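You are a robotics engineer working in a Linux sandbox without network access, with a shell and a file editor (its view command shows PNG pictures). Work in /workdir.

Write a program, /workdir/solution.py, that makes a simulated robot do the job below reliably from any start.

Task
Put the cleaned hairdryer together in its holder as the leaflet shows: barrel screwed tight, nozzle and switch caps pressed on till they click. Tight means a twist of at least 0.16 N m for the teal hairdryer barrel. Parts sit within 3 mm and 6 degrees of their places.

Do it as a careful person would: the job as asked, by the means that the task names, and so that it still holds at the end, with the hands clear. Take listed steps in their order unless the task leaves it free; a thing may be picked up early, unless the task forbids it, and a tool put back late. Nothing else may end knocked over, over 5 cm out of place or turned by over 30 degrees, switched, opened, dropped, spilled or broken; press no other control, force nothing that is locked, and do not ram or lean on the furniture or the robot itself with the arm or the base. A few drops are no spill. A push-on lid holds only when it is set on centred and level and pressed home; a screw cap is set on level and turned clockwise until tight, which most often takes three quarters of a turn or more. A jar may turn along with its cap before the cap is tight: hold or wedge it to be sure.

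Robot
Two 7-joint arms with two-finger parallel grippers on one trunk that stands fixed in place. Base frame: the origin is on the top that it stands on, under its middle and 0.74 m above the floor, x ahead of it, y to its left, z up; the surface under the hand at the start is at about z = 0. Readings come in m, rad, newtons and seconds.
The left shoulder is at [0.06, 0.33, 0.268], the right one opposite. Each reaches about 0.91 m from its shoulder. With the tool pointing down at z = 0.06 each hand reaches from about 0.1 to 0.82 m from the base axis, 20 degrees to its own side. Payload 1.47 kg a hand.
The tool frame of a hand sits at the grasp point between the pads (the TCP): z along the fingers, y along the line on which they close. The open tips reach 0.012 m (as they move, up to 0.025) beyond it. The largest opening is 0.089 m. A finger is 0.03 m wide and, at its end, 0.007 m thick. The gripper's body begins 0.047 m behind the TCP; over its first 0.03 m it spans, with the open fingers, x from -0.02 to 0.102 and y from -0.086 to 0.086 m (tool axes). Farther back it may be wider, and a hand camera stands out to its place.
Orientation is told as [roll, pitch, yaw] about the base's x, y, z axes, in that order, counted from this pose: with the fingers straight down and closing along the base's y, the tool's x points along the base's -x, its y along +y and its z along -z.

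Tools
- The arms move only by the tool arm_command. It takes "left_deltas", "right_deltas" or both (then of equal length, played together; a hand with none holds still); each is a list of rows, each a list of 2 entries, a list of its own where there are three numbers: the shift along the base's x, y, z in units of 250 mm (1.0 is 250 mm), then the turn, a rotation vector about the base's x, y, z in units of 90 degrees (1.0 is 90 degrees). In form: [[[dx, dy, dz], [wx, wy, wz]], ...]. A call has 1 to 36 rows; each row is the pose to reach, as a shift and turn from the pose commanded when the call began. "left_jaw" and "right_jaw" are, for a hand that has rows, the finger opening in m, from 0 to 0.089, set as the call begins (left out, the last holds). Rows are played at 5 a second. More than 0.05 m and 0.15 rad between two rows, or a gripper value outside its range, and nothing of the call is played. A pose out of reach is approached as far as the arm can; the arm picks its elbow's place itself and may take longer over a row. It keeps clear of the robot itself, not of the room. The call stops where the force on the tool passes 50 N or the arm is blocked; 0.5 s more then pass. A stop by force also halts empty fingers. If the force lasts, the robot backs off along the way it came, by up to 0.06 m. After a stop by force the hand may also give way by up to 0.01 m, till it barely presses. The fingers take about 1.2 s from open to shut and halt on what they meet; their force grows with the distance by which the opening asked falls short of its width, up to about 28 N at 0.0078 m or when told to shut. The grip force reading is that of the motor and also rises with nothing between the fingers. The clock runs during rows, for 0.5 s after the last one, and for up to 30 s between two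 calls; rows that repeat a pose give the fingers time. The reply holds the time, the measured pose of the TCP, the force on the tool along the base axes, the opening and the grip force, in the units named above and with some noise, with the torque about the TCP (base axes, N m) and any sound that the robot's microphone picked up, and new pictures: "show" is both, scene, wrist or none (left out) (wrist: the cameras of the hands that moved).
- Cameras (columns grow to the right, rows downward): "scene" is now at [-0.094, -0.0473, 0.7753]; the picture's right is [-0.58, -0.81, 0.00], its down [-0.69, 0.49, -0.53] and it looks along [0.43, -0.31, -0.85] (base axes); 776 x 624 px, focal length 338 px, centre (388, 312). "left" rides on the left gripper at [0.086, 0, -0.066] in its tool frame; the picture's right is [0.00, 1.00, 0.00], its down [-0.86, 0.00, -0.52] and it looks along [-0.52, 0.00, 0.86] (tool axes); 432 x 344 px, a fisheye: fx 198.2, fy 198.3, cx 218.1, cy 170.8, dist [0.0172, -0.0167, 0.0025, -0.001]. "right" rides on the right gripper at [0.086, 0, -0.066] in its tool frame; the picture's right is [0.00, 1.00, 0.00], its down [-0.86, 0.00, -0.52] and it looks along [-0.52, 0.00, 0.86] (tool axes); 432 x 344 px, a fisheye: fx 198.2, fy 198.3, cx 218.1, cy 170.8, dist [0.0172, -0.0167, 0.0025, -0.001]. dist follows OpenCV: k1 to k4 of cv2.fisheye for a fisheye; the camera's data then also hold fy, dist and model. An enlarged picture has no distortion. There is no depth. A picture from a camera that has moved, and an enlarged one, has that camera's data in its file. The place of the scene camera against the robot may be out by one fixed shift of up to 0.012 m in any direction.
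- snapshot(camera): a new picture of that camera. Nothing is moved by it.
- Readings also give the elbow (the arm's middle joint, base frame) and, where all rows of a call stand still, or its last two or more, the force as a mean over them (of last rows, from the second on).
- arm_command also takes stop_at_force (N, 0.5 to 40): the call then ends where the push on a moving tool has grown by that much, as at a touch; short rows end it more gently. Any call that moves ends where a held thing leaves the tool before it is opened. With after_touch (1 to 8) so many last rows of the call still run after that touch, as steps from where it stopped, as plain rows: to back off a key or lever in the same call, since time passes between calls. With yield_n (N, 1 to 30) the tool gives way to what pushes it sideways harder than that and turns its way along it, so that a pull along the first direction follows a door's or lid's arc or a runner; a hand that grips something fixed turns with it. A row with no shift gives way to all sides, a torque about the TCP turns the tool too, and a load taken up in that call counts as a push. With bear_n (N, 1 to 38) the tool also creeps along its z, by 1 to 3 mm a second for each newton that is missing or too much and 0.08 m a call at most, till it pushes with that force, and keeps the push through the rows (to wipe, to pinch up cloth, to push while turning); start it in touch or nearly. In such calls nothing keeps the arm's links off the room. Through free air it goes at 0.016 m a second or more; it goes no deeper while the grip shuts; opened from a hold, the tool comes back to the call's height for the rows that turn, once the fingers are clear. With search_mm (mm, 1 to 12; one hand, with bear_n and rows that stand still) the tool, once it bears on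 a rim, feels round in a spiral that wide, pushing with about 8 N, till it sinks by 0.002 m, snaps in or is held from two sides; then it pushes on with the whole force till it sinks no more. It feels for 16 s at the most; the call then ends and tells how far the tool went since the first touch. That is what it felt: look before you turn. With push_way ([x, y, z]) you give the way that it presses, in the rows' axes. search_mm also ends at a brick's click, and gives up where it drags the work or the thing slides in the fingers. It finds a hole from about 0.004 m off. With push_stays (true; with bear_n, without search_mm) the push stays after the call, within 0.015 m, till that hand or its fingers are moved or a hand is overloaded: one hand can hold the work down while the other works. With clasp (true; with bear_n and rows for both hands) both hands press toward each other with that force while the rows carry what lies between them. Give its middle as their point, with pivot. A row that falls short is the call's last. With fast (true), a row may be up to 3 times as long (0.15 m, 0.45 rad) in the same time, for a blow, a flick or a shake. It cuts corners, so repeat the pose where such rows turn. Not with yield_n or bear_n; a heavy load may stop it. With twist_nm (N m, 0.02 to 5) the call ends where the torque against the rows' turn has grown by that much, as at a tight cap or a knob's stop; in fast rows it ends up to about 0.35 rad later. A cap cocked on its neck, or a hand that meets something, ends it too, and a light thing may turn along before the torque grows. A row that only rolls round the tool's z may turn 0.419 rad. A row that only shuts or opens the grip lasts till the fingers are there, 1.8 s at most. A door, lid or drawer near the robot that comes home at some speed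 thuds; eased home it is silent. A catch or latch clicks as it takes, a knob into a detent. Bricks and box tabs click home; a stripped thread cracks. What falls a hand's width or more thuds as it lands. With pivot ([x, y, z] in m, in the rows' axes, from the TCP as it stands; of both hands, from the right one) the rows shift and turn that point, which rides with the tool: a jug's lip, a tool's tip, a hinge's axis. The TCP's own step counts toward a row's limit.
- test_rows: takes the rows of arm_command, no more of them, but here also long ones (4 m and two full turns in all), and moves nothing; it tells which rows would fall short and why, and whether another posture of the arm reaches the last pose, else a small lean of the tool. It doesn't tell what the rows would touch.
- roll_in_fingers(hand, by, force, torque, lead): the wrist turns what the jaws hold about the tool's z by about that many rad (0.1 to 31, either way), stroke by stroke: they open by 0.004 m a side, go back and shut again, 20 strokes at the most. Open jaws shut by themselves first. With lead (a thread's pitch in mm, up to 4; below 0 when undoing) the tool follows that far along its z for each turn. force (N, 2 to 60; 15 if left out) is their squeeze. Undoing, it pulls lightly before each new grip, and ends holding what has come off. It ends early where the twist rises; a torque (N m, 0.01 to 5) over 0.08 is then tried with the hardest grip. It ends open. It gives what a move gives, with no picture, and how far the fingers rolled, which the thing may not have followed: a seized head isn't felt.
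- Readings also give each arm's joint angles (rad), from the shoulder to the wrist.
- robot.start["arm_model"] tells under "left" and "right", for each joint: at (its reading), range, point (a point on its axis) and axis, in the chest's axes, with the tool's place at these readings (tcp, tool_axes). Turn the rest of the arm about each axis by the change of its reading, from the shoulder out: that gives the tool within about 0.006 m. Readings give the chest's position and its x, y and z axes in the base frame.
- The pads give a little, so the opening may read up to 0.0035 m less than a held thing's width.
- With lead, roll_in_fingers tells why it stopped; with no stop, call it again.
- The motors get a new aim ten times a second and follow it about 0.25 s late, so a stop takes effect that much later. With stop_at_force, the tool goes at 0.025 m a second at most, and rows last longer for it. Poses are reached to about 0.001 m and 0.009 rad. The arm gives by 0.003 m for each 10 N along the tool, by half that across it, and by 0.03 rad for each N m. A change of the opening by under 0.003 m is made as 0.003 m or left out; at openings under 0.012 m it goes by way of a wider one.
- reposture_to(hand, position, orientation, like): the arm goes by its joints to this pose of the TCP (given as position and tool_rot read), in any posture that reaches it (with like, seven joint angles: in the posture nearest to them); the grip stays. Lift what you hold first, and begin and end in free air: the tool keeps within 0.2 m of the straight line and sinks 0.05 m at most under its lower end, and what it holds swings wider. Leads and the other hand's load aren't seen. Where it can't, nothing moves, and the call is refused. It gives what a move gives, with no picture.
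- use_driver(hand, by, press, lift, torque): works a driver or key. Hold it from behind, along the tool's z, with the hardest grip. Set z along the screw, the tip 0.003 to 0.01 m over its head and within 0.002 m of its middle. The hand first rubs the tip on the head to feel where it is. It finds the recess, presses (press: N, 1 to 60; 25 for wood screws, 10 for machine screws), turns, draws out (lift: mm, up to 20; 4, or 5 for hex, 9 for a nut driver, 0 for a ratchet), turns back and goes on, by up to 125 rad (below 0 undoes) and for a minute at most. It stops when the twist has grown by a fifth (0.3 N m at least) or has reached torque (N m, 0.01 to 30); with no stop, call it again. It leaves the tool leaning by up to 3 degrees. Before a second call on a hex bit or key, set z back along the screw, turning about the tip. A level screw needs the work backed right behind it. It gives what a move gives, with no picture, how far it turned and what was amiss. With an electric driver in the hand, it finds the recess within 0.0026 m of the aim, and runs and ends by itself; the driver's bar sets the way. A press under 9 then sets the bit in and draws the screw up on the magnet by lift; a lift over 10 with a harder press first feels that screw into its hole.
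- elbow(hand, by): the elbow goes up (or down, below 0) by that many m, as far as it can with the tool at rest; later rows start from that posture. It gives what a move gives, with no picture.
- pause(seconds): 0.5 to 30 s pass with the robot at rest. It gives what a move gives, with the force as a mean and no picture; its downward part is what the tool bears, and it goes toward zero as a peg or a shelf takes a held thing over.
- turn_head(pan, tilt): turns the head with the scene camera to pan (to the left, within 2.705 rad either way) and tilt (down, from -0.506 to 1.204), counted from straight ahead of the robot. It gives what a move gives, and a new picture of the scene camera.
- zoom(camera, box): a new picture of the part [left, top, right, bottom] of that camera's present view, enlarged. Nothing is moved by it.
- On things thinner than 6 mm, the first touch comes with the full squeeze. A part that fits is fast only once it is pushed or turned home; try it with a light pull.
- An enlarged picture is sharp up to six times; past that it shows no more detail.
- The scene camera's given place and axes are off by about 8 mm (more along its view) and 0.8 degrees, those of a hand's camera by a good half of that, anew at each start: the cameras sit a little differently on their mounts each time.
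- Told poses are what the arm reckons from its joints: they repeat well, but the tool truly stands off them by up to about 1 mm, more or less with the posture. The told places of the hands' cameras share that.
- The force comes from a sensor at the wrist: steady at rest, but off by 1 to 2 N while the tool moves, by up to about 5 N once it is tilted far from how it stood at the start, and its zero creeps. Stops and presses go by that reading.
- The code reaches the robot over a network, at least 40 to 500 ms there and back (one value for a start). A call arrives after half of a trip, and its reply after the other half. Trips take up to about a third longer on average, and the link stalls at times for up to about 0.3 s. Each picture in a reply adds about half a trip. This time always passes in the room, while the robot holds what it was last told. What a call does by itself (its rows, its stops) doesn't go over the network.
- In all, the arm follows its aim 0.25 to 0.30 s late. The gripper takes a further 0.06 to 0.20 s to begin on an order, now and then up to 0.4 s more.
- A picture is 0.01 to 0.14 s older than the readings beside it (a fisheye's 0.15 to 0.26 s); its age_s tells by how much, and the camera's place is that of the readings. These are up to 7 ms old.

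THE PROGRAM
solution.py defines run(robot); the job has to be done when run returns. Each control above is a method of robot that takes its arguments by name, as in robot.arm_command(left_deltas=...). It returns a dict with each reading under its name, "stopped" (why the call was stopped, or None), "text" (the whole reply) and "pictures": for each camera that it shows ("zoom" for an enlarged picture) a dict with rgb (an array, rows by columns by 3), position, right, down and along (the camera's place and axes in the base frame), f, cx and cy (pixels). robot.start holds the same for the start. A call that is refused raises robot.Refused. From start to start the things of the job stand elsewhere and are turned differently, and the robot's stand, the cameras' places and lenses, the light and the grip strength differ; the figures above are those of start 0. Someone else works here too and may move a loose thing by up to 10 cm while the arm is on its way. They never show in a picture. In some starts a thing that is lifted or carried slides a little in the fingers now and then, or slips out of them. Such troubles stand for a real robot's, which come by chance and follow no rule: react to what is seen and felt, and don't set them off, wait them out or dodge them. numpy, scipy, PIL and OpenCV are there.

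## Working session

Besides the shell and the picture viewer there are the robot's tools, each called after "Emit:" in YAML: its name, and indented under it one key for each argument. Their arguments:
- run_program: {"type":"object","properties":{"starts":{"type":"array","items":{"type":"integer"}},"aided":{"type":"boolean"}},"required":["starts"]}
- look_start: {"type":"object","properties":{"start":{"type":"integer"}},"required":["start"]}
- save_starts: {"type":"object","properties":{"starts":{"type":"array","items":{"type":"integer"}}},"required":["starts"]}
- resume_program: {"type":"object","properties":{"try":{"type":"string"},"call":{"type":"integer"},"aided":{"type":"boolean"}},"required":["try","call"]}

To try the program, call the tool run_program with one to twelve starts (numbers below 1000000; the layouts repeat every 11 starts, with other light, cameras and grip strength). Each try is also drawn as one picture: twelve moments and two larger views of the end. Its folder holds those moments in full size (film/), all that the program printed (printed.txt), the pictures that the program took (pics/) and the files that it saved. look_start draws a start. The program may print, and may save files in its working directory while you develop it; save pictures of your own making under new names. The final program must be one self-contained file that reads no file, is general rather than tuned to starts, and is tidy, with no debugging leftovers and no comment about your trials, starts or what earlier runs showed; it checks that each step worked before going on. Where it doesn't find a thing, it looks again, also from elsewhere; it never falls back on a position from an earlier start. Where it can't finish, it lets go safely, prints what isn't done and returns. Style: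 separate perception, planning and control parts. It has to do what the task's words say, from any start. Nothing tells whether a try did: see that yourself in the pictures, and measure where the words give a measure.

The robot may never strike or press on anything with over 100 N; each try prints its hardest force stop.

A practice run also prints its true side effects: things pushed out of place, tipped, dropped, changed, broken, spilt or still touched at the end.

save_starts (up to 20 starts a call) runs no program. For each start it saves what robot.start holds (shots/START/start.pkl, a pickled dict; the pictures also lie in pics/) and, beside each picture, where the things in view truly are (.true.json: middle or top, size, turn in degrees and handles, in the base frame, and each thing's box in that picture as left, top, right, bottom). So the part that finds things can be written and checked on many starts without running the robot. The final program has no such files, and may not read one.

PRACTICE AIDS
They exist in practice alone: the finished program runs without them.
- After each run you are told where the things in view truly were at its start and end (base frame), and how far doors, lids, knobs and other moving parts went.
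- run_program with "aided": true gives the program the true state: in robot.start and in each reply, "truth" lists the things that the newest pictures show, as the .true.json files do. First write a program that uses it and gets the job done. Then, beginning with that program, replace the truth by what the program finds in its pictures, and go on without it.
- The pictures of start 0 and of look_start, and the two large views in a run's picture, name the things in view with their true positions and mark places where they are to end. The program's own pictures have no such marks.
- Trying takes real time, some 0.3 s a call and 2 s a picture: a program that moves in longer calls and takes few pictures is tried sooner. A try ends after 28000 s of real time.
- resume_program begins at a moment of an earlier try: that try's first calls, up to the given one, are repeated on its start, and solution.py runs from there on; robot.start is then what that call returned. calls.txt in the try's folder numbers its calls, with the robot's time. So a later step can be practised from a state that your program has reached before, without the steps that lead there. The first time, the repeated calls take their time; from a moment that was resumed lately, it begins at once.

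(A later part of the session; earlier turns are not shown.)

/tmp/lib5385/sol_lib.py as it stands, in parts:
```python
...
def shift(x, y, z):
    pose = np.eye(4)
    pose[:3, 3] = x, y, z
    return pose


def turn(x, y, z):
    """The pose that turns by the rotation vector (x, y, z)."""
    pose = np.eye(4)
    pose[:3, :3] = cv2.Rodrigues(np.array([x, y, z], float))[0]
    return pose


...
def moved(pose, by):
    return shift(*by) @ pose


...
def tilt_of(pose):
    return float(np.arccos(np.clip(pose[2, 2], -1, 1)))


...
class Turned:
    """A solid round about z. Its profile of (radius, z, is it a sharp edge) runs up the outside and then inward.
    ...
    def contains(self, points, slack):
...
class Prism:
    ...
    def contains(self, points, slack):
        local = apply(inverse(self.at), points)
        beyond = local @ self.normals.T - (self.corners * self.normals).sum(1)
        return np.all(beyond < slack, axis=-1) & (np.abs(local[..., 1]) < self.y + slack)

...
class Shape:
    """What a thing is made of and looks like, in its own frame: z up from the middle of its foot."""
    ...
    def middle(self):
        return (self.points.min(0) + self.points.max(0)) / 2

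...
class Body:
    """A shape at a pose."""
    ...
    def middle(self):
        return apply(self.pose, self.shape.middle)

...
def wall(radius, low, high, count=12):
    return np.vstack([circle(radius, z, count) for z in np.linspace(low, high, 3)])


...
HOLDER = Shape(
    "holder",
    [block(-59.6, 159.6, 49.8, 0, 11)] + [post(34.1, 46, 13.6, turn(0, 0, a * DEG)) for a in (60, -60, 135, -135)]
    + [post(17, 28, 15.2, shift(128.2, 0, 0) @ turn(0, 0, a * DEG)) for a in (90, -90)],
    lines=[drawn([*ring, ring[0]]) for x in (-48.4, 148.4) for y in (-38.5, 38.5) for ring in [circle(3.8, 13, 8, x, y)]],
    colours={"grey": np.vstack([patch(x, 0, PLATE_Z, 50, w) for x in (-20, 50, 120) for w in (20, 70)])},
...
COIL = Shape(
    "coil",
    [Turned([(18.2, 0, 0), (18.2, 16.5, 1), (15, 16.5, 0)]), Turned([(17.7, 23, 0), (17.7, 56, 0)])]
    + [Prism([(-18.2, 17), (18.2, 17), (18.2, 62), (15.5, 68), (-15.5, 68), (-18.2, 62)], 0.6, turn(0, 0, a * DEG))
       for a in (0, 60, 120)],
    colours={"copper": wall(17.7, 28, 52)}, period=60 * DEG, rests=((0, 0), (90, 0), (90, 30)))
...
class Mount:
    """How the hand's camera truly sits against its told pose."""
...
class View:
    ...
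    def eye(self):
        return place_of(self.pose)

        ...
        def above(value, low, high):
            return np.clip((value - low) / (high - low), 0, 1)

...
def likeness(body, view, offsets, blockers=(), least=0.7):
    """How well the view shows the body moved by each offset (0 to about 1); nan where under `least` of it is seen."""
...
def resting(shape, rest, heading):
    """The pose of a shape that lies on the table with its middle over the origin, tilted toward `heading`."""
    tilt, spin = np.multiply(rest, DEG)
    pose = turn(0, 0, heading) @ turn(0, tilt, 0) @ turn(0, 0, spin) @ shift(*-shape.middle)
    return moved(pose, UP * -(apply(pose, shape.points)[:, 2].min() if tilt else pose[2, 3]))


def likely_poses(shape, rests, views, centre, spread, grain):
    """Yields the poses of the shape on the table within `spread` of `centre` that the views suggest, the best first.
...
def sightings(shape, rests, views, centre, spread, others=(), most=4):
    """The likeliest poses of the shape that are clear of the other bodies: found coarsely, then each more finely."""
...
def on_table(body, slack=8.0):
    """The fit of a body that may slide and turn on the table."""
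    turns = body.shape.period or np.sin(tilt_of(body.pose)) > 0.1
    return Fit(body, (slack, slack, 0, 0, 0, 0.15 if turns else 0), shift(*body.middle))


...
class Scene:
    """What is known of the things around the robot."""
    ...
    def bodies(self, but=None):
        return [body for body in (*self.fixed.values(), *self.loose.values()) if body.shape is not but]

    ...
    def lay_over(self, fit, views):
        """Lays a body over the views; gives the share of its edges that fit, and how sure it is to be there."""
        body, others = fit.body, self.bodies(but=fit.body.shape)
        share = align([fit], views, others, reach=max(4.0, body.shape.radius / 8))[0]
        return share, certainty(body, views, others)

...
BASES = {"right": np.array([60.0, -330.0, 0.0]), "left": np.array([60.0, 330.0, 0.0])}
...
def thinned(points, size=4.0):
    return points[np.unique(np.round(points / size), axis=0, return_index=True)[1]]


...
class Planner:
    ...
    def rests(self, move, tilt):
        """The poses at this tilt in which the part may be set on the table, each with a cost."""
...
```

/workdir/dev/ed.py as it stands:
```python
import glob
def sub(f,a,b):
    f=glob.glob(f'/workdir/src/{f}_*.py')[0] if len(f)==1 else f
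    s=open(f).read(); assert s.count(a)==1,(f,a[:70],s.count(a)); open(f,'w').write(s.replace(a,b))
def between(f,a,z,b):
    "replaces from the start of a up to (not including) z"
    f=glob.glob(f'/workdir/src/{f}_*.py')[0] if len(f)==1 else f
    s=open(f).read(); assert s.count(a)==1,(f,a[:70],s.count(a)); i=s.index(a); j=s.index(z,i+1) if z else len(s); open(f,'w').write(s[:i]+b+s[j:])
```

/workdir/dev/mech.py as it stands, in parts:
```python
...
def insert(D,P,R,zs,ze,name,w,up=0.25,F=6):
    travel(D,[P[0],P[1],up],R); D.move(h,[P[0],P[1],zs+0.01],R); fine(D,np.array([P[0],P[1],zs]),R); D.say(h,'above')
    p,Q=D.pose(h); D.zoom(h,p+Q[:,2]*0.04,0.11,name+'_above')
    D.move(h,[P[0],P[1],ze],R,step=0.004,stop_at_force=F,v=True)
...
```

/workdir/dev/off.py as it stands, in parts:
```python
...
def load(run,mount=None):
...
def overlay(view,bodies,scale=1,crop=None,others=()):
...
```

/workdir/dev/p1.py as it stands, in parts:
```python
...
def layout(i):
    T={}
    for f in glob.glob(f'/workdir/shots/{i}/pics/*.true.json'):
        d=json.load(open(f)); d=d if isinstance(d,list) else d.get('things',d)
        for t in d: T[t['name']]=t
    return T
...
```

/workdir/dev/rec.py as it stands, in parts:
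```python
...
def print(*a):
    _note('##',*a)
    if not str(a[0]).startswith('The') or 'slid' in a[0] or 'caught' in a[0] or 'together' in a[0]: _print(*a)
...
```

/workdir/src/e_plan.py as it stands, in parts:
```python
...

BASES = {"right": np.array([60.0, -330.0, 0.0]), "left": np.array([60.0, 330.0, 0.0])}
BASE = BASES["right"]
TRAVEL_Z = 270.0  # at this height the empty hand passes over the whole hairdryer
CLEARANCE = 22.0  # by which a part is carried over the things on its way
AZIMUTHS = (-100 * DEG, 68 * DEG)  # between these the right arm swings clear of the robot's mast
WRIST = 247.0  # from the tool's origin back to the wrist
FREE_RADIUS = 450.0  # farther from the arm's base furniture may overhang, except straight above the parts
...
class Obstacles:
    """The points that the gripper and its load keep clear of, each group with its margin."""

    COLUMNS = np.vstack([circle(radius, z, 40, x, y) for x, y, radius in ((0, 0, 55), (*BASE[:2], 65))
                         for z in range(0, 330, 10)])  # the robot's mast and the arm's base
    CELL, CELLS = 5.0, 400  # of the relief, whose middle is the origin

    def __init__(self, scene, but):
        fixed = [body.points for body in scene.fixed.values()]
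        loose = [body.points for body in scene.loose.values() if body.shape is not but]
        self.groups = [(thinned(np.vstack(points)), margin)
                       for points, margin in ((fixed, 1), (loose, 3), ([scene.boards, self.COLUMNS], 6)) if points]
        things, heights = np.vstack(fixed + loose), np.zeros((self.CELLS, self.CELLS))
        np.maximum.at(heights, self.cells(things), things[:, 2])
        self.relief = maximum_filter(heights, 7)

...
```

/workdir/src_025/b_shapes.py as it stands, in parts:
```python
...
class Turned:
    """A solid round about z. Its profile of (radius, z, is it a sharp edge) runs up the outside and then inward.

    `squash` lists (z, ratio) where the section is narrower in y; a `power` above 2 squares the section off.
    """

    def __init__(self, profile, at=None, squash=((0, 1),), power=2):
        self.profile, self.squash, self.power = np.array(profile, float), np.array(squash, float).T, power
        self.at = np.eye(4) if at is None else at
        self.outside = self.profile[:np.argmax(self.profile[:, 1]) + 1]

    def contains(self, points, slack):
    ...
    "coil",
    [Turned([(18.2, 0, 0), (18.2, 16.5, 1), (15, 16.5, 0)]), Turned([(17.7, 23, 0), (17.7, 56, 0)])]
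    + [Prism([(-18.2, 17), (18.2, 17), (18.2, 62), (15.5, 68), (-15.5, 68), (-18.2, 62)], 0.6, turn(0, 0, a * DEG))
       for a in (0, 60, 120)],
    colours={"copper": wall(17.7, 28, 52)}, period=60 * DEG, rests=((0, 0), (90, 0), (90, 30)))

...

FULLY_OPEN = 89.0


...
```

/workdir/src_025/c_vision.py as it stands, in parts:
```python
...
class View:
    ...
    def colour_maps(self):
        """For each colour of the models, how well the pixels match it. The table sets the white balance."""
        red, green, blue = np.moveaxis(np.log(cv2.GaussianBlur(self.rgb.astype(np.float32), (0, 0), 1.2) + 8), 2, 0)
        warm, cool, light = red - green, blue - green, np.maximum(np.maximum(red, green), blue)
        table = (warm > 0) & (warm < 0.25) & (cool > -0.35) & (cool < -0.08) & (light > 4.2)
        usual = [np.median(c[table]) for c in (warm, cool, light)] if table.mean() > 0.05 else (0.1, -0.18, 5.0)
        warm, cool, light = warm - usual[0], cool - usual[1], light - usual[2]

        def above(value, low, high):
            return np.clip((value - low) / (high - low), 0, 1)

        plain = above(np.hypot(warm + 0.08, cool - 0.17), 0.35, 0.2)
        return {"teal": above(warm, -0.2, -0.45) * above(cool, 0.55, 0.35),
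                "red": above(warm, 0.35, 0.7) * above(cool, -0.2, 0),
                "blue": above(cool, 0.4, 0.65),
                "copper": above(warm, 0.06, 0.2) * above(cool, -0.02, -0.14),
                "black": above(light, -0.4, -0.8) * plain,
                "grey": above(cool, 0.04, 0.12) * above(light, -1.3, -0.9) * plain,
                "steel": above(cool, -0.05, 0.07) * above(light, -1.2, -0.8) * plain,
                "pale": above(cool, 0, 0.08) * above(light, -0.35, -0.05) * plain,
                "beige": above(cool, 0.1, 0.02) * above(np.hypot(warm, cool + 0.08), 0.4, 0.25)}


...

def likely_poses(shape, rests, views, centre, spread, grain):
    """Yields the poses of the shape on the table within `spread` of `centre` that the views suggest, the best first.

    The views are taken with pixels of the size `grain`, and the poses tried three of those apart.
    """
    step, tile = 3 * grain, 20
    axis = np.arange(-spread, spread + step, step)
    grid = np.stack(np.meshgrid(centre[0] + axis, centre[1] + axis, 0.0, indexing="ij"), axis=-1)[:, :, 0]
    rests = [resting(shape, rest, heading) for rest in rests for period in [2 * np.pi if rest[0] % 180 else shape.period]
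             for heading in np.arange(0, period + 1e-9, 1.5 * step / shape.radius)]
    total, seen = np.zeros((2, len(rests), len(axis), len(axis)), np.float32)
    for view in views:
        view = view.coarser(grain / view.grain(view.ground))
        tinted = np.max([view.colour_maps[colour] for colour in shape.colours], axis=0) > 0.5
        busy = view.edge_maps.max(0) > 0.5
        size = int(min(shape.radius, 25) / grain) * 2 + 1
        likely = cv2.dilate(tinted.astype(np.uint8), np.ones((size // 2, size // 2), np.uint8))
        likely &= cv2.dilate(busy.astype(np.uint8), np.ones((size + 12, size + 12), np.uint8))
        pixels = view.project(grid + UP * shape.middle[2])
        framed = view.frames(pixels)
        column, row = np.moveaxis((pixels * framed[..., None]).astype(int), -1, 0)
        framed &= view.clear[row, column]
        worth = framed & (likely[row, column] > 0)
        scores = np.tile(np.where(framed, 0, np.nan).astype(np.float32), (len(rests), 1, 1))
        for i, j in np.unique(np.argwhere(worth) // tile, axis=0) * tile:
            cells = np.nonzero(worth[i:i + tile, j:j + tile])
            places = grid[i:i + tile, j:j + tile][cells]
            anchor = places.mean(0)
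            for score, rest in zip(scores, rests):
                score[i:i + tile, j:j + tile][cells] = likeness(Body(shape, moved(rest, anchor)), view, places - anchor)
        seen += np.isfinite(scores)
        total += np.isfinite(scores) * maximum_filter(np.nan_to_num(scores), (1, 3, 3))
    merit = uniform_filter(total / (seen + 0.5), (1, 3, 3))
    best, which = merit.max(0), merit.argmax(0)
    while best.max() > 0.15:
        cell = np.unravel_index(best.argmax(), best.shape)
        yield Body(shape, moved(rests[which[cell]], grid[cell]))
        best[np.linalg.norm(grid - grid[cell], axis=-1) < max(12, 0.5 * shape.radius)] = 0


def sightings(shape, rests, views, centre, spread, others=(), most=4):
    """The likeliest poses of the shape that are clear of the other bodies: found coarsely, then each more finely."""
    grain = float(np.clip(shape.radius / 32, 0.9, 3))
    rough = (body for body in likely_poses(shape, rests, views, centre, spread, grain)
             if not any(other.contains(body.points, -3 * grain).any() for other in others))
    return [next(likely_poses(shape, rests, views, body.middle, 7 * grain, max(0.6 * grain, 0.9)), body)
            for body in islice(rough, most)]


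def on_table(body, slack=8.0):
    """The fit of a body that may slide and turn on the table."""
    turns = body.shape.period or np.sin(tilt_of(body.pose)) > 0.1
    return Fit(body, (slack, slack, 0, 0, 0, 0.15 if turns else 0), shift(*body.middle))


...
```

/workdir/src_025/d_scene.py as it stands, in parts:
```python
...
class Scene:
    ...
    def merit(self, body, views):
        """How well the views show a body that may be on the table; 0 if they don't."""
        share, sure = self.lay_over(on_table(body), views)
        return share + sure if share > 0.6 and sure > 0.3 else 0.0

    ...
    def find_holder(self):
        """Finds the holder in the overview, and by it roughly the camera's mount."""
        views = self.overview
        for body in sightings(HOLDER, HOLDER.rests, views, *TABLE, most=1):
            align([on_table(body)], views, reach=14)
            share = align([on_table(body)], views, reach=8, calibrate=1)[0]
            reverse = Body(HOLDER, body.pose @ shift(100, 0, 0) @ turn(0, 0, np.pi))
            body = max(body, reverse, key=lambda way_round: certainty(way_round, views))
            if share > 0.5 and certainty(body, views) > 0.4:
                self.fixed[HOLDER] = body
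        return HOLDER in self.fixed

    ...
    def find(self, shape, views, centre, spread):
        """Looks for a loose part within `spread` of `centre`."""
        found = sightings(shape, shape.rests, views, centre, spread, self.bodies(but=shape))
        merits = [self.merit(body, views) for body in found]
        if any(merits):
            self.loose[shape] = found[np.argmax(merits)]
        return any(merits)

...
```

```bash
cd /workdir/dev && grep -h "barrel" ../runs/024_start15/dev.txt | head -8 | cut -c1-200; python3 - <<'EOF'
from p1 import *
for i in range(11):
    T=layout(i); print(i,[(t['centre'],t['yaw'],t['tilt'],t['size']) for n,t in T.items() if 'barrel' in n], 'max x',max(t['centre'][0] for n,t in T.items() if true_body and any(k in n for k in('hairdryer','lint','coil','mica','grille','switch'))))
EOF
grep -h "PLAN barrel" ../runs/024*/dev.txt ../runs/023*/dev.txt | cut -c1-120
```

```text
51 laid barrel 15 [ 445.59 -214.33   28.61] tilt 96 share 0.80 c 0.61
160 overview [('motor', 0.69), ('coil', 0.55), ('barrel', 0.55), ('grille', 0.65), ('red cap', 0.75), ('blue cap', 0.68)]
187 overview [('coil', 0.39), ('barrel', 0.46), ('red cap', 0.57), ('blue cap', 0.53)]
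214 overview [('sleeve', 0.87), ('barrel', 0.57), ('grille', 0.79), ('nozzle', 0.73), ('red cap', 0.33), ('blue cap', nan)]
240 PLAN barrel ('[ 438. -206.   36.] h131 l35 tw92', '->', '[245. -99.  63.] h150 l-61 tw132', False) [-0.35 -0.76  0.38  2.51  0.26  1.37  0.29]
243 overview [('barrel', 0.66), ('nozzle', 0.42), ('blue cap', 0.79)]
245 laid barrel 1 [ 444.47 -215.13   28.61] tilt 96 share 0.79 c 0.53
249 laid barrel 1 [ 444.08 -215.14   28.61] tilt 96 share 0.75 c 0.30
0 [([0.274, -0.56, 0.028], -47.0, 96, [0.066, 0.064, 0.105])] max x 0.453
1 [([0.36, -0.339, 0.028], 168.0, 96, [0.066, 0.064, 0.105])] max x 0.442
2 [([0.29, -0.461, 0.053], -103.0, 0, [0.066, 0.064, 0.105])] max x 0.43
3 [([0.246, -0.638, 0.028], -145.0, 96, [0.066, 0.064, 0.105])] max x 0.429
4 [([0.445, -0.214, 0.029], 78.0, 96, [0.066, 0.064, 0.105])] max x 0.445
5 [([0.344, -0.574, 0.028], -179.0, 96, [0.066, 0.064, 0.105])] max x 0.537
6 [([0.417, -0.581, 0.028], 96.0, 96, [0.066, 0.064, 0.105])] max x 0.513
7 [([0.203, -0.567, 0.028], 91.0, 96, [0.066, 0.064, 0.105])] max x 0.433
8 [([0.35, -0.546, 0.028], 82.0, 96, [0.066, 0.064, 0.105])] max x 0.45
9 [([0.218, -0.793, 0.028], 147.0, 96, [0.066, 0.064, 0.105])] max x 0.394
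10 [([0.398, -0.53, 0.028], -39.0, 96, [0.066, 0.064, 0.105])] max x 0.432
254 PLAN barrel ('[ 363. -328.   36.] h78 l35 tw55', '->', '[ 410. -459.   63.] h90 l-61 tw135', False) [ 0.05 -0.6   0.
275 PLAN barrel ('[ 409. -450.   85.] h-15 l-0 tw4', '->', '[336. -91. 141.] h180 l0 tw140', True) [-0.28 -0.56 -0.41  2
211 PLAN barrel ('[ 239. -627.   34.] h-54 l-0 tw4', '->', '[ 164. -608.   34.] h30 l0 tw99', False) [-0.23 -0.73  0.15 
233 PLAN barrel ('[ 166. -607.   36.] h30 l-35 tw123', '->', '[ 198. -560.   63.] h-60 l61 tw-1', False) [-0.86 -0.65 -0
253 PLAN barrel ('[ 193. -553.   85.] h-60 l-0 tw-1', '->', '[ 335. -340.  141.] h135 l0 tw137', True) [-1.   -0.73 -0.0
240 PLAN barrel ('[ 438. -206.   36.] h131 l35 tw92', '->', '[245. -99.  63.] h150 l-61 tw132', False) [-0.35 -0.76  0.3
261 PLAN barrel ('[237. -94.  85.] h60 l-0 tw7', '->', '[ 334. -291.  141.] h150 l0 tw142', True) [ 0.23 -0.63  0.07  2.
247 PLAN barrel ('[ 343. -563.   36.] h-89 l-35 tw-71', '->', '[ 198. -560.   63.] h-60 l61 tw-1', False) [-0.1  -0.72  
267 PLAN barrel ('[ 194. -553.   85.] h-60 l-0 tw-1', '->', '[ 334. -290.  141.] h151 l-0 tw143', True) [-0.83 -0.75 -0.
206 PLAN barrel ('[ 265. -569.   34.] h223 l-0 tw-87', '->', '[349. -96.  34.] h120 l0 tw81', False) [ 1.31 -1.12 -0.75 
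233 PLAN barrel ('[350. -98.  36.] h120 l35 tw62', '->', '[ 347. -107.   63.] h-0 l-61 tw-68', False) [ 2.09 -1.12 -0.91
258 PLAN barrel ('[ 355. -107.   85.] h30 l-0 tw-7', '->', '[ 334. -291.  141.] h151 l0 tw143', True) [ 1.68 -0.83 -0.35
230 PLAN barrel ('[ 290. -462.   85.] h-30 l-0 tw-0', '->', '[ 336. -190.  141.] h165 l0 tw138', True) [ 0.25 -0.59  0.1
204 PLAN barrel ('[ 240. -627.   36.] h-55 l-35 tw7', '->', '[ 165. -564.   63.] h-30 l61 tw20', False) [-0.32 -0.73  0.
236 PLAN barrel ('[ 158. -560.   85.] h-60 l-0 tw7', '->', '[ 336. -341.  141.] h135 l0 tw137', True) [-2.52 -0.75  1.27
```

```bash
cd /workdir && for r in runs/024* runs/025* runs/023*; do echo $r; grep -E "^(4[0-9]|5[0-9]) laid" $r/dev.txt | awk '{printf "%s ", $3; for(i=1;i<=NF;i++) if($i=="tilt") printf "t%s %s %s; ",$(i+1),$(i+3),$(i+5)} END{print ""}'; done; grep -h "FOUND\|TUMBLED\|SET" runs/025*/dev.txt | cut -c1-170
```

```text
runs/024_start12
housing t0 0.89 0.73; filter t0 0.94 0.99; filter t0 0.70 0.37; motor t0 0.94 0.77; coil t0 0.95 0.64; sleeve t0 0.97 0.95; barrel t96 0.88 0.72; grille t0 0.93 0.71; grille t0 0.58 0.59; grille t0 0.93 0.71; nozzle t0 0.89 0.81; nozzle t0 0.90 0.81; nozzle t0 0.87 0.84; red t0 1.00 0.76; red t0 0.68 0.40; blue t0 1.00 0.75; blue t0 0.69 0.40; 
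runs/024_start14
housing t0 0.89 0.70; filter t0 0.91 0.91; filter t0 0.69 0.35; filter t0 0.74 0.81; motor t0 0.89 0.74; coil t0 0.93 0.57; sleeve t0 0.92 0.91; barrel t96 0.92 0.65; grille t0 0.92 0.72; grille t0 0.56 0.68; grille t0 0.59 0.66; nozzle t0 0.94 0.73; nozzle t0 0.61 0.31; nozzle t0 0.59 0.28; nozzle t0 0.71 0.69; red t0 1.00 0.74; red t0 0.63 0.28; red t0 1.00 0.74; blue t0 1.00 0.70; blue t0 0.65 0.30; housing t0 0.88 0.82; 
runs/024_start15
housing t0 0.77 0.67; filter t0 0.89 0.85; filter t0 0.65 0.35; filter t0 0.89 0.84; motor t0 0.89 0.68; coil t0 0.81 0.46; sleeve t0 0.86 0.90; barrel t96 0.80 0.61; grille t0 0.88 0.70; grille t0 0.57 0.48; nozzle t0 0.82 0.71; red t0 1.00 0.80; red t0 0.62 0.31; blue t0 0.92 0.62; blue t0 0.56 0.28; 
runs/024_start16
housing t0 0.87 0.75; filter t0 0.97 0.98; filter t0 0.62 0.36; motor t0 0.92 0.71; coil t0 0.91 0.57; sleeve t0 0.94 0.90; barrel t96 0.89 0.64; barrel t96 0.86 0.64; grille t0 0.58 0.69; grille t0 0.93 0.70; grille t0 0.58 0.69; grille t0 0.56 0.67; nozzle t0 0.82 0.84; nozzle t0 0.63 0.28; nozzle t0 0.58 0.19; red t0 1.00 0.79; red t0 0.63 0.29; red t0 1.00 0.79; blue t0 1.00 0.73; blue t0 0.65 0.26; blue t0 1.00 0.73; 
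runs/025_start13
housing t0 0.83 0.68; filter t0 0.95 1.00; motor t0 0.93 0.71; coil t0 0.87 0.60; sleeve t0 0.91 0.92; barrel t0 0.86 0.60; grille t0 0.88 0.77; grille t90 0.62 1.00; nozzle t0 0.86 0.82; nozzle t90 0.63 0.39; nozzle t90 0.63 0.33; red t90 0.66 0.65; blue t90 0.82 0.61; blue t0 1.00 0.68; 
runs/025_start23
housing t0 0.79 0.69; filter t0 0.97 1.01; filter t140 0.58 0.51; motor t0 0.87 0.79; coil t0 0.81 0.55; sleeve t0 0.90 0.94; barrel t96 0.77 0.68; grille t0 0.85 0.72; grille t90 0.67 0.70; grille t90 0.82 0.77; nozzle t0 0.79 0.78; nozzle t0 0.79 0.79; nozzle t90 0.63 0.27; red t90 0.78 0.84; blue t90 0.76 0.77; blue t90 0.59 0.31; blue t180 0.97 0.40; 
runs/023_start11

runs/023_start12

runs/023_start13

runs/023_start14

75 TUMBLED motor 116 12
91 FOUND motor (array([ 210.94, -593.51,   22.61]), 110, -155) TRUTH ([0.21, -0.593, 0.022], 109, -48.0)
119 SET 0 TRUTH ([0.212, -0.583, 0.033], 0, 165.0)
153 TUMBLED coil 116 45
169 FOUND coil (array([ 398.99, -562.68,   18.2 ]), 90, -119) TRUTH ([0.398, -0.562, 0.019], 90, -32.0)
203 NOT FOUND coil
206 FOUND coil None TRUTH ([0.398, -0.562, 0.019], 90, -32.0)
263 TUMBLED grille 116 45
281 FOUND grille (array([ 134.12, -697.84,    7.7 ]), 0, 0) TRUTH None
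92 TUMBLED filter 90 2
108 FOUND filter (array([ 379.5 , -520.42,   10.45]), 0, 0) TRUTH ([0.378, -0.52, 0.011], 0, -40.0)
177 TUMBLED motor 90 2
186 FOUND motor (array([ 188.07, -566.77,   22.61]), 110, -146) TRUTH ([0.188, -0.566, 0.022], 108, -7.0)
233 FOUND motor (array([ 188.2 , -566.71,   22.61]), 110, -146) TRUTH ([0.188, -0.566, 0.022], 108, -7.0)
260 SET 0 TRUTH ([0.193, -0.552, 0.033], 0, 135.0)
292 TUMBLED coil 90 2
305 NOT FOUND coil
308 FOUND coil None TRUTH ([0.251, -0.646, 0.019], 90, -177.0)
388 TUMBLED sleeve 90 2
404 FOUND sleeve (array([ 411.29, -451.58,   21.1 ]), 90, -150) TRUTH ([0.41, -0.451, 0.021], 90, 120.0)
434 SET 0 TRUTH ([0.146, -0.648, 0.046], 0, -75.0)
468 TUMBLED nozzle 90 2
484 FOUND nozzle (array([ 307.95, -465.04,   20.41]), 118, -128) TRUTH ([0.308, -0.465, 0.02], 118, 142.0)
512 SET 25 TRUTH ([0.322, -0.488, 0.031], 0, 9.0)
528 FOUND nozzle (array([ 322.67, -488.23,   31.  ]), 0, 0) TRUTH ([0.322, -0.488, 0.031], 0, 9.0)
546 NOT FOUND coil
629 TUMBLED red cap 90 2
645 FOUND red cap (array([ 248.4 , -649.62,    8.  ]), 90, 46) TRUTH ([0.247, -0.649, 0.007], 0, -106.0)
```

```bash
cd /workdir && python3 - <<'EOF'
import sys; sys.path.insert(0,'/workdir/dev')
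from ed import *
sub('b','''FULLY_OPEN = 89.0
''','''BASES = {"right": np.array([60.0, -330.0, 0.0]), "left": np.array([60.0, 330.0, 0.0])}
STAND = Body(Shape("robot's mast and bases", [Turned([(radius, 0, 0), (radius, 330, 0)], shift(*place)) for place, radius in (
    ((0, 0, 0), 55), (BASES["right"], 65), (BASES["left"], 65))]), np.eye(4))

FULLY_OPEN = 89.0
''')
sub('e','''BASES = {"right": np.array([60.0, -330.0, 0.0]), "left": np.array([60.0, 330.0, 0.0])}
''','')
between('e',"    COLUMNS = ","    CELL, CELLS","")
sub('e',"[scene.boards, self.COLUMNS]","[scene.boards, thinned(STAND.points, 10)]")
sub('c','''def likely_poses(shape, rests, views''','''def likely_poses(shape, rest, views''')
sub('c','''    rests = [resting(shape, rest, heading) for rest in rests for period in [2 * np.pi if rest[0] % 180 else shape.period]
             for heading in np.arange(0, period + 1e-9, 1.5 * step / shape.radius)]
    total, seen = np.zeros((2, len(rests), len(axis), len(axis)), np.float32)''','''    period = 2 * np.pi if rest[0] % 180 else shape.period
    poses = [resting(shape, rest, heading) for heading in np.arange(0, period + 1e-9, 1.5 * step / shape.radius)]
    total, seen = np.zeros((2, len(poses), len(axis), len(axis)), np.float32)''')
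sub('c',"(len(rests), 1, 1))","(len(poses), 1, 1))")
sub('c','''            for score, rest in zip(scores, rests):
                score[i:i + tile, j:j + tile][cells] = likeness(Body(shape, moved(rest, anchor)), view, places - anchor)''','''            for score, pose in zip(scores, poses):
                score[i:i + tile, j:j + tile][cells] = likeness(Body(shape, moved(pose, anchor)), view, places - anchor)''')
sub('c',"moved(rests[which[cell]]","moved(poses[which[cell]]")
between('c',"def sightings(","def on_table",'''def sightings(shape, rest, views, centre, spread, others=(), most=3):
    """The likeliest poses of the shape that are clear of the other bodies: found coarsely, then each more finely."""
    grain = float(np.clip(shape.radius / 32, 0.9, 3))
    rough = (body for body in likely_poses(shape, rest, views, centre, spread, grain)
             if not any(other.contains(body.points, -3 * grain).any() for other in others))
    return [next(likely_poses(shape, rest, views, body.middle, 7 * grain, max(0.6 * grain, 0.9)), body)
            for body in islice(rough, most)]


''')
sub('d',"sightings(HOLDER, HOLDER.rests, views","sightings(HOLDER, HOLDER.rests[0], views")
sub('d','''        found = sightings(shape, shape.rests, views, centre, spread, self.bodies(but=shape))
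''','''        others = [STAND, *self.bodies(but=shape)]
        found = [body for rest in shape.rests for body in sightings(shape, rest, views, centre, spread, others)]
''')
sub('d','''        return share + sure if share > 0.6 and sure > 0.3 else 0.0''','''        return share + 0.3 * min(sure, 0.7) + 0.04 * (tilt_of(body.pose) < 0.1) if share > 0.6 and sure > 0.3 else 0.0''')
EOF
cd dev; cat recs.py replay.py view.py v1.py; grep -n "coil" ../runs/025_start13/dev.txt ../runs/025_start23/dev.txt | grep -v overview | cut -c1-150 | head -40
```

```text
import pickle,glob,cv2,os
def read(run):
    d=glob.glob(f'/workdir/runs/{run}*')[0]; L=pickle.load(open(d+'/rec.pkl','rb'))
    F=sorted(glob.glob(d+'/pics/*.png'),key=lambda f:int(os.path.basename(f).split('_')[0])); first=[f for f in F if os.path.basename(f).startswith('000')]; F=iter(F[len(first):])
    for i,(n,a,r) in enumerate(L):
        if isinstance(r,dict):
            for k,p in (r.get('pictures') or {}).items():
                if p['rgb'] is None:
                    f=next(F) if i else d+'/pics/000_%s.png'%k
                    p['rgb']=cv2.imread(f)[...,::-1].copy()
                elif p['rgb'].ndim==1: p['rgb']=cv2.imdecode(p['rgb'],1)[...,::-1].copy()
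    return L
# replay(run, upto): runs the current src on the recorded replies; returns the Job at that call
from off import *
import sol_lib
class Stop(BaseException): pass
class Replay:
    class Refused(Exception): pass
    replay=True
    def __init__(s,L,upto): s.L=L; s.i=0; s.start=L[0][2]; s.upto=upto
    def __getattr__(s,n):
        def call(**k):
            if s.i>=s.upto or s.i+1>=len(s.L) or s.L[s.i+1][0]!=n: print('replay ends at',s.i,n); raise Stop
            s.i+=1; return s.L[s.i][2]
        return call
def replay(run,upto=10**6):
    L=read(run); job=Job(Replay(L,upto))
    try: job.run()
    except Stop: pass
    return job
import pickle,sys,numpy as np,cv2
from PIL import Image, ImageDraw
def sheet(ims,names,out,cols=4,scale=1):
    w=max(i.shape[1] for i in ims);h=max(i.shape[0] for i in ims)
    w=int(w*scale);h=int(h*scale)
    W=Image.new('RGB',(w*min(cols,len(ims)),h*((len(ims)+cols-1)//cols)))
    d=ImageDraw.Draw(W)
    for i,(im,n) in enumerate(zip(ims,names)):
        I=Image.fromarray(im)
        if scale!=1: I=I.resize((int(im.shape[1]*scale),int(im.shape[0]*scale)),Image.LANCZOS)
        W.paste(I,((i%cols)*w,(i//cols)*h)); d.text(((i%cols)*w+3,(i//cols)*h+3),str(n),fill=(255,255,0))
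    W.save(out)
if __name__=='__main__':
    L=pickle.load(open(sys.argv[1],'rb'))
    idx=eval(sys.argv[2]) if len(sys.argv)>2 else range(len(L))
    sheet([L[i]['pic']['rgb'] for i in idx],[f"{i} {L[i]['name']} f={L[i]['pic']['f']:.0f}" for i in idx],'/workdir/pics/v.png',cols=int(sys.argv[3]) if len(sys.argv)>3 else 4,scale=float(sys.argv[4]) if len(sys.argv)>4 else 1)
from off import *
ims=[]
for run,idx in (('025_start23',(190,192,313,315,409,411,488,490)),('025_start13',(174,176))):
    L,V,T=load(run)
    ims+=[(str(i),V[i].rgb) for i in idx if i in V]
print([n for n,_ in ims])
cv2.imwrite('/workdir/pics/v.png',np.vstack([np.hstack([cv2.resize(im,(330,330)) for _,im in ims[r*5:r*5+5]]) for r in range(len(ims)//5)])[...,::-1])
../runs/025_start13/dev.txt:5:51 laid coil 15 [431.33  14.61  34.  ] tilt 0 share 0.87 c 0.60
../runs/025_start13/dev.txt:48:127 laid coil 1 [428.48  11.51  34.  ] tilt 0 share 0.00 c 0.01
../runs/025_start13/dev.txt:49:127 setback the coil is not where it was
../runs/025_start13/dev.txt:50:134 laid coil 3 [347.34  -2.41  34.  ] tilt 0 share 0.88 c 0.55
../runs/025_start13/dev.txt:53:142 laid coil 1 [346.61  -1.91  34.  ] tilt 0 share 0.85 c 0.64
../runs/025_start13/dev.txt:56:146 laid coil 1 [346.76  -1.75  34.  ] tilt 0 share 0.73 c 0.60
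../runs/025_start13/dev.txt:59:153 TUMBLED coil 116 45
../runs/025_start13/dev.txt:60:166 laid coil 6 [ 398.99 -562.68   18.2 ] tilt 90 share 0.77 c 0.32
../runs/025_start13/dev.txt:61:166 laid coil 6 [ 396.86 -566.92   18.2 ] tilt 90 share 0.60 c 0.19
../runs/025_start13/dev.txt:62:169 FOUND coil (array([ 398.99, -562.68,   18.2 ]), 90, -119) TRUTH ([0.398, -0.562, 0.019], 90, -32.0)
../runs/025_start13/dev.txt:64:179 PLAN coil ('[ 391. -577.   31.] h241 l35 tw-64', '->', '[ 145. -694.   51.] h30 l-55 tw130', False) [-0.49 -0.5  -0
../runs/025_start13/dev.txt:67:184 laid coil 1 [ 398.31 -563.26   18.2 ] tilt 90 share 0.55 c 0.43
../runs/025_start13/dev.txt:70:188 laid coil 1 [ 397.43 -564.68   18.2 ] tilt 90 share 0.50 c 0.20
../runs/025_start13/dev.txt:72:190 setback the coil is not where it was
../runs/025_start13/dev.txt:73:203 laid coil 6 [ 399.13 -562.56   18.2 ] tilt 90 share 0.80 c 0.30
../runs/025_start13/dev.txt:74:203 laid coil 6 [ 396.26 -569.85   18.2 ] tilt 90 share 0.63 c 0.18
../runs/025_start13/dev.txt:75:203 NOT FOUND coil
../runs/025_start13/dev.txt:76:206 FOUND coil None TRUTH ([0.398, -0.562, 0.019], 90, -32.0)
../runs/025_start13/dev.txt:100:247 laid coil 6 [ 398.85 -562.53   18.2 ] tilt 90 share 0.80 c 0.32
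../runs/025_start13/dev.txt:101:247 laid coil 6 [ 391.1  -577.47   18.2 ] tilt 90 share 0.57 c 0.17
../runs/025_start13/dev.txt:144:292 ## Not done: housing, filter, motor, coil, sleeve, barrel, grille, nozzle, red cap, blue cap.
../runs/025_start23/dev.txt:6:51 laid coil 15 [429.43  92.05  34.  ] tilt 0 share 0.81 c 0.55
../runs/025_start23/dev.txt:108:281 laid coil 1 [428.95  91.09  34.  ] tilt 0 share 0.74 c 0.39
../runs/025_start23/dev.txt:111:285 laid coil 1 [428.51  91.35  34.  ] tilt 0 share 0.66 c 0.33
../runs/025_start23/dev.txt:114:292 TUMBLED coil 90 2
../runs/025_start23/dev.txt:115:305 laid coil 6 [ 251.47 -646.53   18.2 ] tilt 90 share 0.74 c 0.26
../runs/025_start23/dev.txt:116:305 laid coil 6 [ 246.48 -649.29   18.2 ] tilt 90 share 0.59 c 0.19
../runs/025_start23/dev.txt:117:305 NOT FOUND coil
../runs/025_start23/dev.txt:118:308 FOUND coil None TRUTH ([0.251, -0.646, 0.019], 90, -177.0)
../runs/025_start23/dev.txt:215:546 laid coil 6 [ 251.36 -646.54   18.2 ] tilt 90 share 0.71 c 0.26
../runs/025_start23/dev.txt:216:546 laid coil 6 [ 236.35 -653.74   18.2 ] tilt 90 share 0.59 c 0.16
../runs/025_start23/dev.txt:217:546 NOT FOUND coil
../runs/025_start23/dev.txt:221:559 setback moved from its place: coil
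../runs/025_start23/dev.txt:274:650 ## Not done: housing, filter, motor, coil, sleeve, barrel, grille, nozzle, red cap, blue cap.
```

```bash
cd /workdir/dev && cat > v2.py <<'EOF'
from off import *
ims=[]
for run,idx in (('025_start23',(281,285,287,313,315)),('025_start13',(142,146,174,176,184,188))):
    L,V,T=load(run)
    ims+=[(str(i),V[i].rgb) for i in idx if i in V]
print([n for n,_ in ims])
ims=ims[:1]+ims[2:]
cv2.imwrite('/workdir/pics/v.png',np.vstack([np.hstack([im for _,im in ims[r*4:r*4+4]]) for r in range(2)])[...,::-1])
EOF
python3 v2.py
```

```text
['281', '285', '287', '313', '315', '142', '146', '174', '176', '184', '188']
```

View /workdir/pics/v.png

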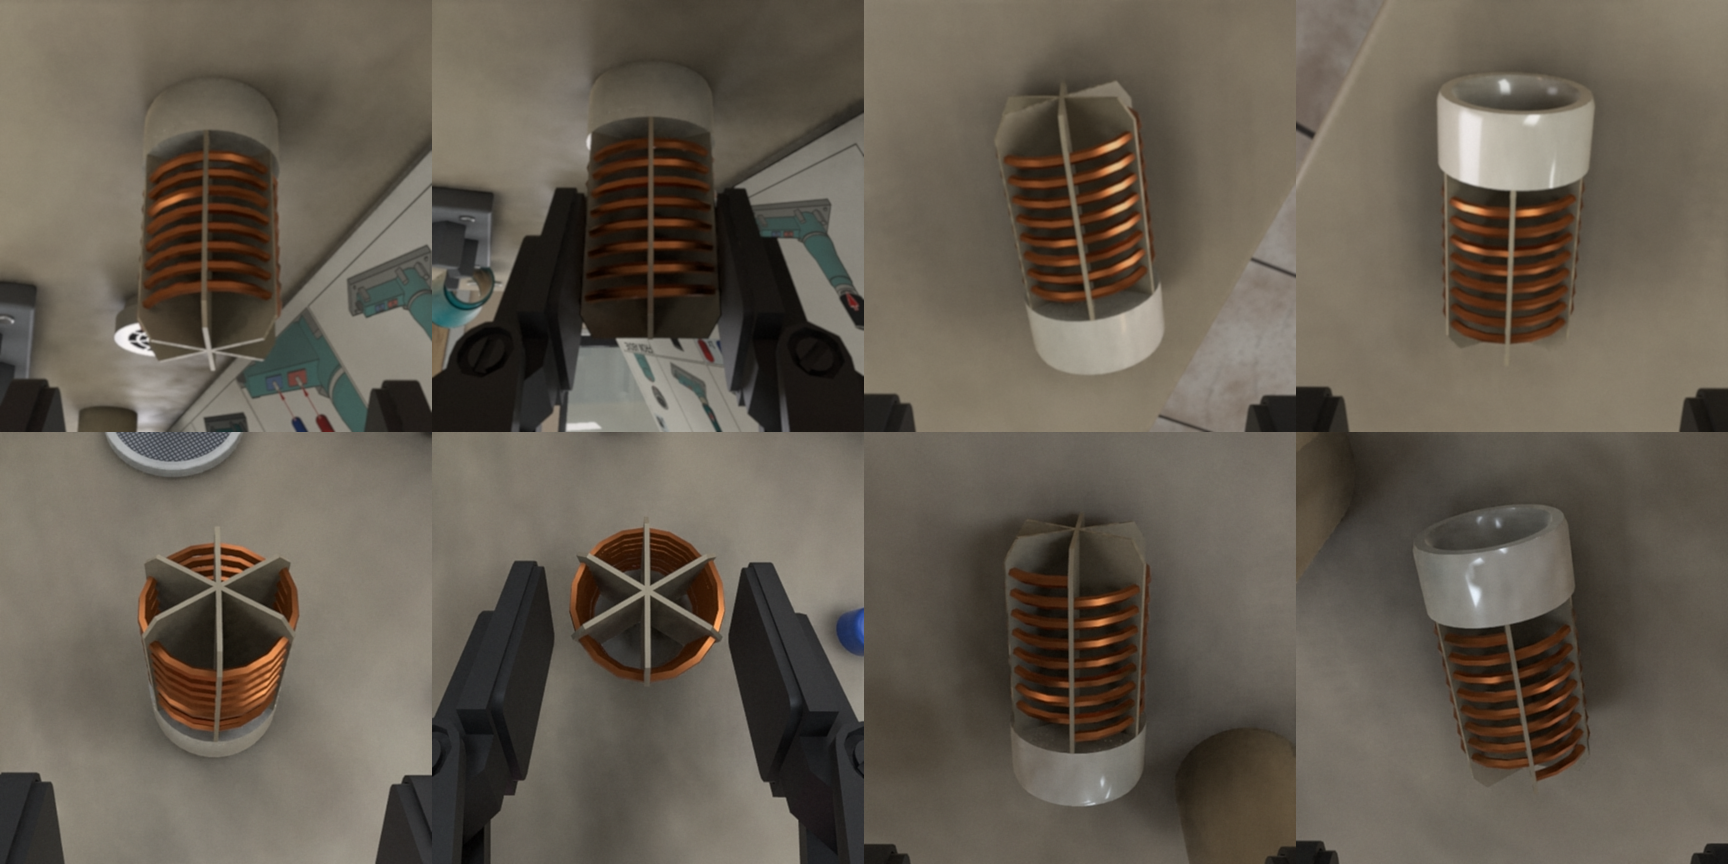

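```bash
cd /workdir/dev && cat > c1.py <<'EOF'
# coil test set
from off import *
import re
def mount_of(run):
    l=[x for x in open(glob.glob(f'/workdir/runs/{run}*')[0]+'/dev.txt') if ' mount ' in x][1]
    v=[float(x) for x in re.findall(r'-?\d+\.\d*',l)]; m=Mount(); m.error=shift(*v[:3])@turn(*np.array(v[3:])/1000); return m
def views(V,a,b): return [v for i,v in V.items() if a<=i<=b and v.fisheye is None]
if __name__=='__main__':
  ims=[]
  for run,cases in (('025_start23',[((1,42),(429,92)),((281,281),(429,92)),((285,285),(429,92)),((293,305),(251,-646)),((313,313),(251,-646)),((315,315),(251,-646))]),
                  ('025_start13',[((1,42),(431,14)),((128,134),(347,-2)),((146,146),(347,-2)),((154,166),(398,-562)),((174,174),(398,-562)),((176,176),(398,-562)),((184,184),(398,-562)),((188,188),(398,-562))])):
    L,V,T=load(run,mount_of(run))
    for (a,b),c in cases:
        sc=Scene(); vs=views(V,a,b); out=[]; best=None
        for rest in COIL.rests:
            for body in sightings(COIL,rest,vs,c,40,most=1):
                r=sc.lay_over(on_table(body),vs); out.append('%s %s s%.2f c%.2f'%(rest,body.middle[:2].round(1),*r))
                if best is None or r[0]>best[0]: best=(r[0],body)
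        print(run[-2:],a,len(vs),' | '.join(out))
        if len(vs)==1 and best: ims.append(overlay(vs[0],[best[1]]))
  cv2.imwrite('/workdir/pics/v.png',np.vstack([np.hstack(ims[r*4:r*4+4]) for r in range(2)])[...,::-1])
EOF
python3 c1.py
```

```text
23 1 15 (0, 0) [429.3  91.9] s0.83 c0.51 | (90, 0) [442.8  99.4] s0.43 c0.16 | (90, 30) [438.8  95.7] s0.45 c0.24
23 281 1 (0, 0) [429.   91.1] s0.74 c0.39 | (90, 0) [430.5  71.4] s0.27 c0.33 | (90, 30) [442.7  63.2] s0.35 c0.29
23 285 1 (0, 0) [428.5  91.3] s0.66 c0.33 | (90, 0) [448.3  62. ] s0.42 c0.44 | (90, 30) [450.1  56. ] s0.50 c0.37
23 293 6 (0, 0) [ 259.3 -640.6] s0.62 c0.16 | (90, 0) [ 252.  -647.3] s0.71 c0.25 | (90, 30) [ 255.6 -649.6] s0.52 c0.24
23 313 1 (90, 0) [ 251.  -646.8] s0.76 c0.40 | (90, 30) [ 256.2 -651.4] s0.24 c0.24
23 315 1 (90, 0) [ 255.6 -643.5] s0.55 c0.34 | (90, 30) [ 264.7 -637.6] s0.23 c0.21
13 1 15 (0, 0) [431.3  14.5] s0.86 c0.60
13 128 3 (0, 0) [347.2  -2.4] s0.89 c0.56 | (90, 0) [345.9   5.9] s0.49 c0.16
13 146 1 
13 154 6 (90, 0) [ 398.9 -562.6] s0.78 c0.33 | (90, 30) [ 399. -563.] s0.67 c0.20
13 174 1 (0, 0) [ 390.6 -578.9] s0.42 c0.11 | (90, 0) [ 399.  -562.1] s0.66 c0.38 | (90, 30) [ 394.2 -554.9] s0.17 c0.20
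13 176 1 (90, 0) [ 395.6 -568.8] s0.46 c0.30 | (90, 30) [ 390.6 -567.8] s0.20 c0.15
13 184 1 (90, 0) [ 398.2 -563.4] s0.58 c0.48 | (90, 30) [ 396.5 -564.7] s0.48 c0.32
13 188 1 (90, 0) [ 396.1 -566.6] s0.56 c0.46 | (90, 30) [ 407.6 -535.4] s0.47 c0.12
```

```bash
cd /workdir && python3 - <<'EOF'
import sys; sys.path.insert(0,'/workdir/dev')
from ed import *
sub('b','''    """A solid round about z. Its profile of (radius, z, is it a sharp edge) runs up the outside and then inward.
''','''    """A solid round about z. Its profile of (radius, z, is it a sharp edge) runs outward, up the outside, and inward.
''')
sub('b','''        self.outside = self.profile[:np.argmax(self.profile[:, 1]) + 1]
''','''        heights = self.profile[:, 1]
        self.outside = self.profile[np.flatnonzero(heights == heights.min())[-1]:np.argmax(heights) + 1]
''')
sub('b','''    [Turned([(18.2, 0, 0), (18.2, 16.5, 1), (15, 16.5, 0)]), Turned([(17.7, 23, 0), (17.7, 56, 0)])]
''','''    [Turned([(14.7, 0, 1), (17.5, 0, 0), (18.2, 1, 1), (18.2, 16.5, 1), (15, 16.5, 0)])]
''')
sub('b','''    colours={"copper": wall(17.7, 28, 52)}, period''','''    colours={"copper": wall(17.7, 26, 54)}, extras=[Turned([(17.7, 21, 0), (17.7, 58, 0)])], period''')
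sub('c','''"copper": above(warm, 0.06, 0.2) * above(cool, -0.02, -0.14),''','''"copper": cv2.dilate(above(warm, 0.06, 0.2) * above(cool, -0.02, -0.14), np.ones((3, 3), np.uint8)),''')
EOF
cd dev; python3 c1.py
```

```text
23 1 15 (0, 0) [429.2  91.9] s0.81 c0.69 | (90, 0) [444.7 100.6] s0.42 c0.09 | (90, 30) [438.8  95.7] s0.46 c0.22
23 281 1 (0, 0) [428.6  91.6] s0.64 c0.51 | (90, 0) [431.5  69.3] s0.31 c0.22 | (90, 30) [440.7  57.6] s0.47 c0.34
23 285 1 (0, 0) [428.2  92.3] s0.65 c0.47 | (90, 0) [449.3  53. ] s0.63 c0.43 | (90, 30) [454.4  43.6] s0.58 c0.42
23 293 6 (0, 0) [ 260.4 -639.9] s0.64 c0.19 | (90, 0) [ 251.4 -646.4] s0.70 c0.37 | (90, 30) [ 252.9 -649.3] s0.57 c0.31
23 313 1 (0, 0) [ 263.5 -640.4] s0.39 c0.23 | (90, 0) [ 251.1 -646.8] s0.70 c0.54 | (90, 30) [ 252.3 -650.4] s0.36 c0.32
23 315 1 (0, 0) [ 257.  -642.8] s0.35 c0.29 | (90, 0) [ 251.  -646.2] s0.61 c0.52 | (90, 30) [ 276.  -640.1] s0.20 c0.13
13 1 15 (0, 0) [431.1  14.5] s0.87 c0.62
13 128 3 (0, 0) [347.4  -2.2] s0.86 c0.58
13 146 1 (90, 0) [350.1   0.1] s0.31 c0.25 | (90, 30) [343.1   2.8] s0.27 c0.23
13 154 6 (0, 0) [ 396.1 -566.3] s0.62 c0.22 | (90, 0) [ 399.  -562.2] s0.79 c0.41 | (90, 30) [ 393.9 -559.4] s0.58 c0.30
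13 174 1 (0, 0) [ 397.  -567.8] s0.40 c0.31 | (90, 0) [ 399.1 -562. ] s0.60 c0.41 | (90, 30) [ 400.7 -559.6] s0.28 c0.14
13 176 1 (0, 0) [ 394.4 -569.2] s0.27 c0.26 | (90, 0) [ 396.7 -567.5] s0.34 c0.28
13 184 1 (90, 0) [ 398.9 -562.2] s0.56 c0.57 | (90, 30) [ 393.4 -569.1] s0.37 c0.29
13 188 1 (90, 0) [ 397.3 -564.9] s0.55 c0.32 | (90, 30) [ 403.1 -538. ] s0.40 c0.17
```

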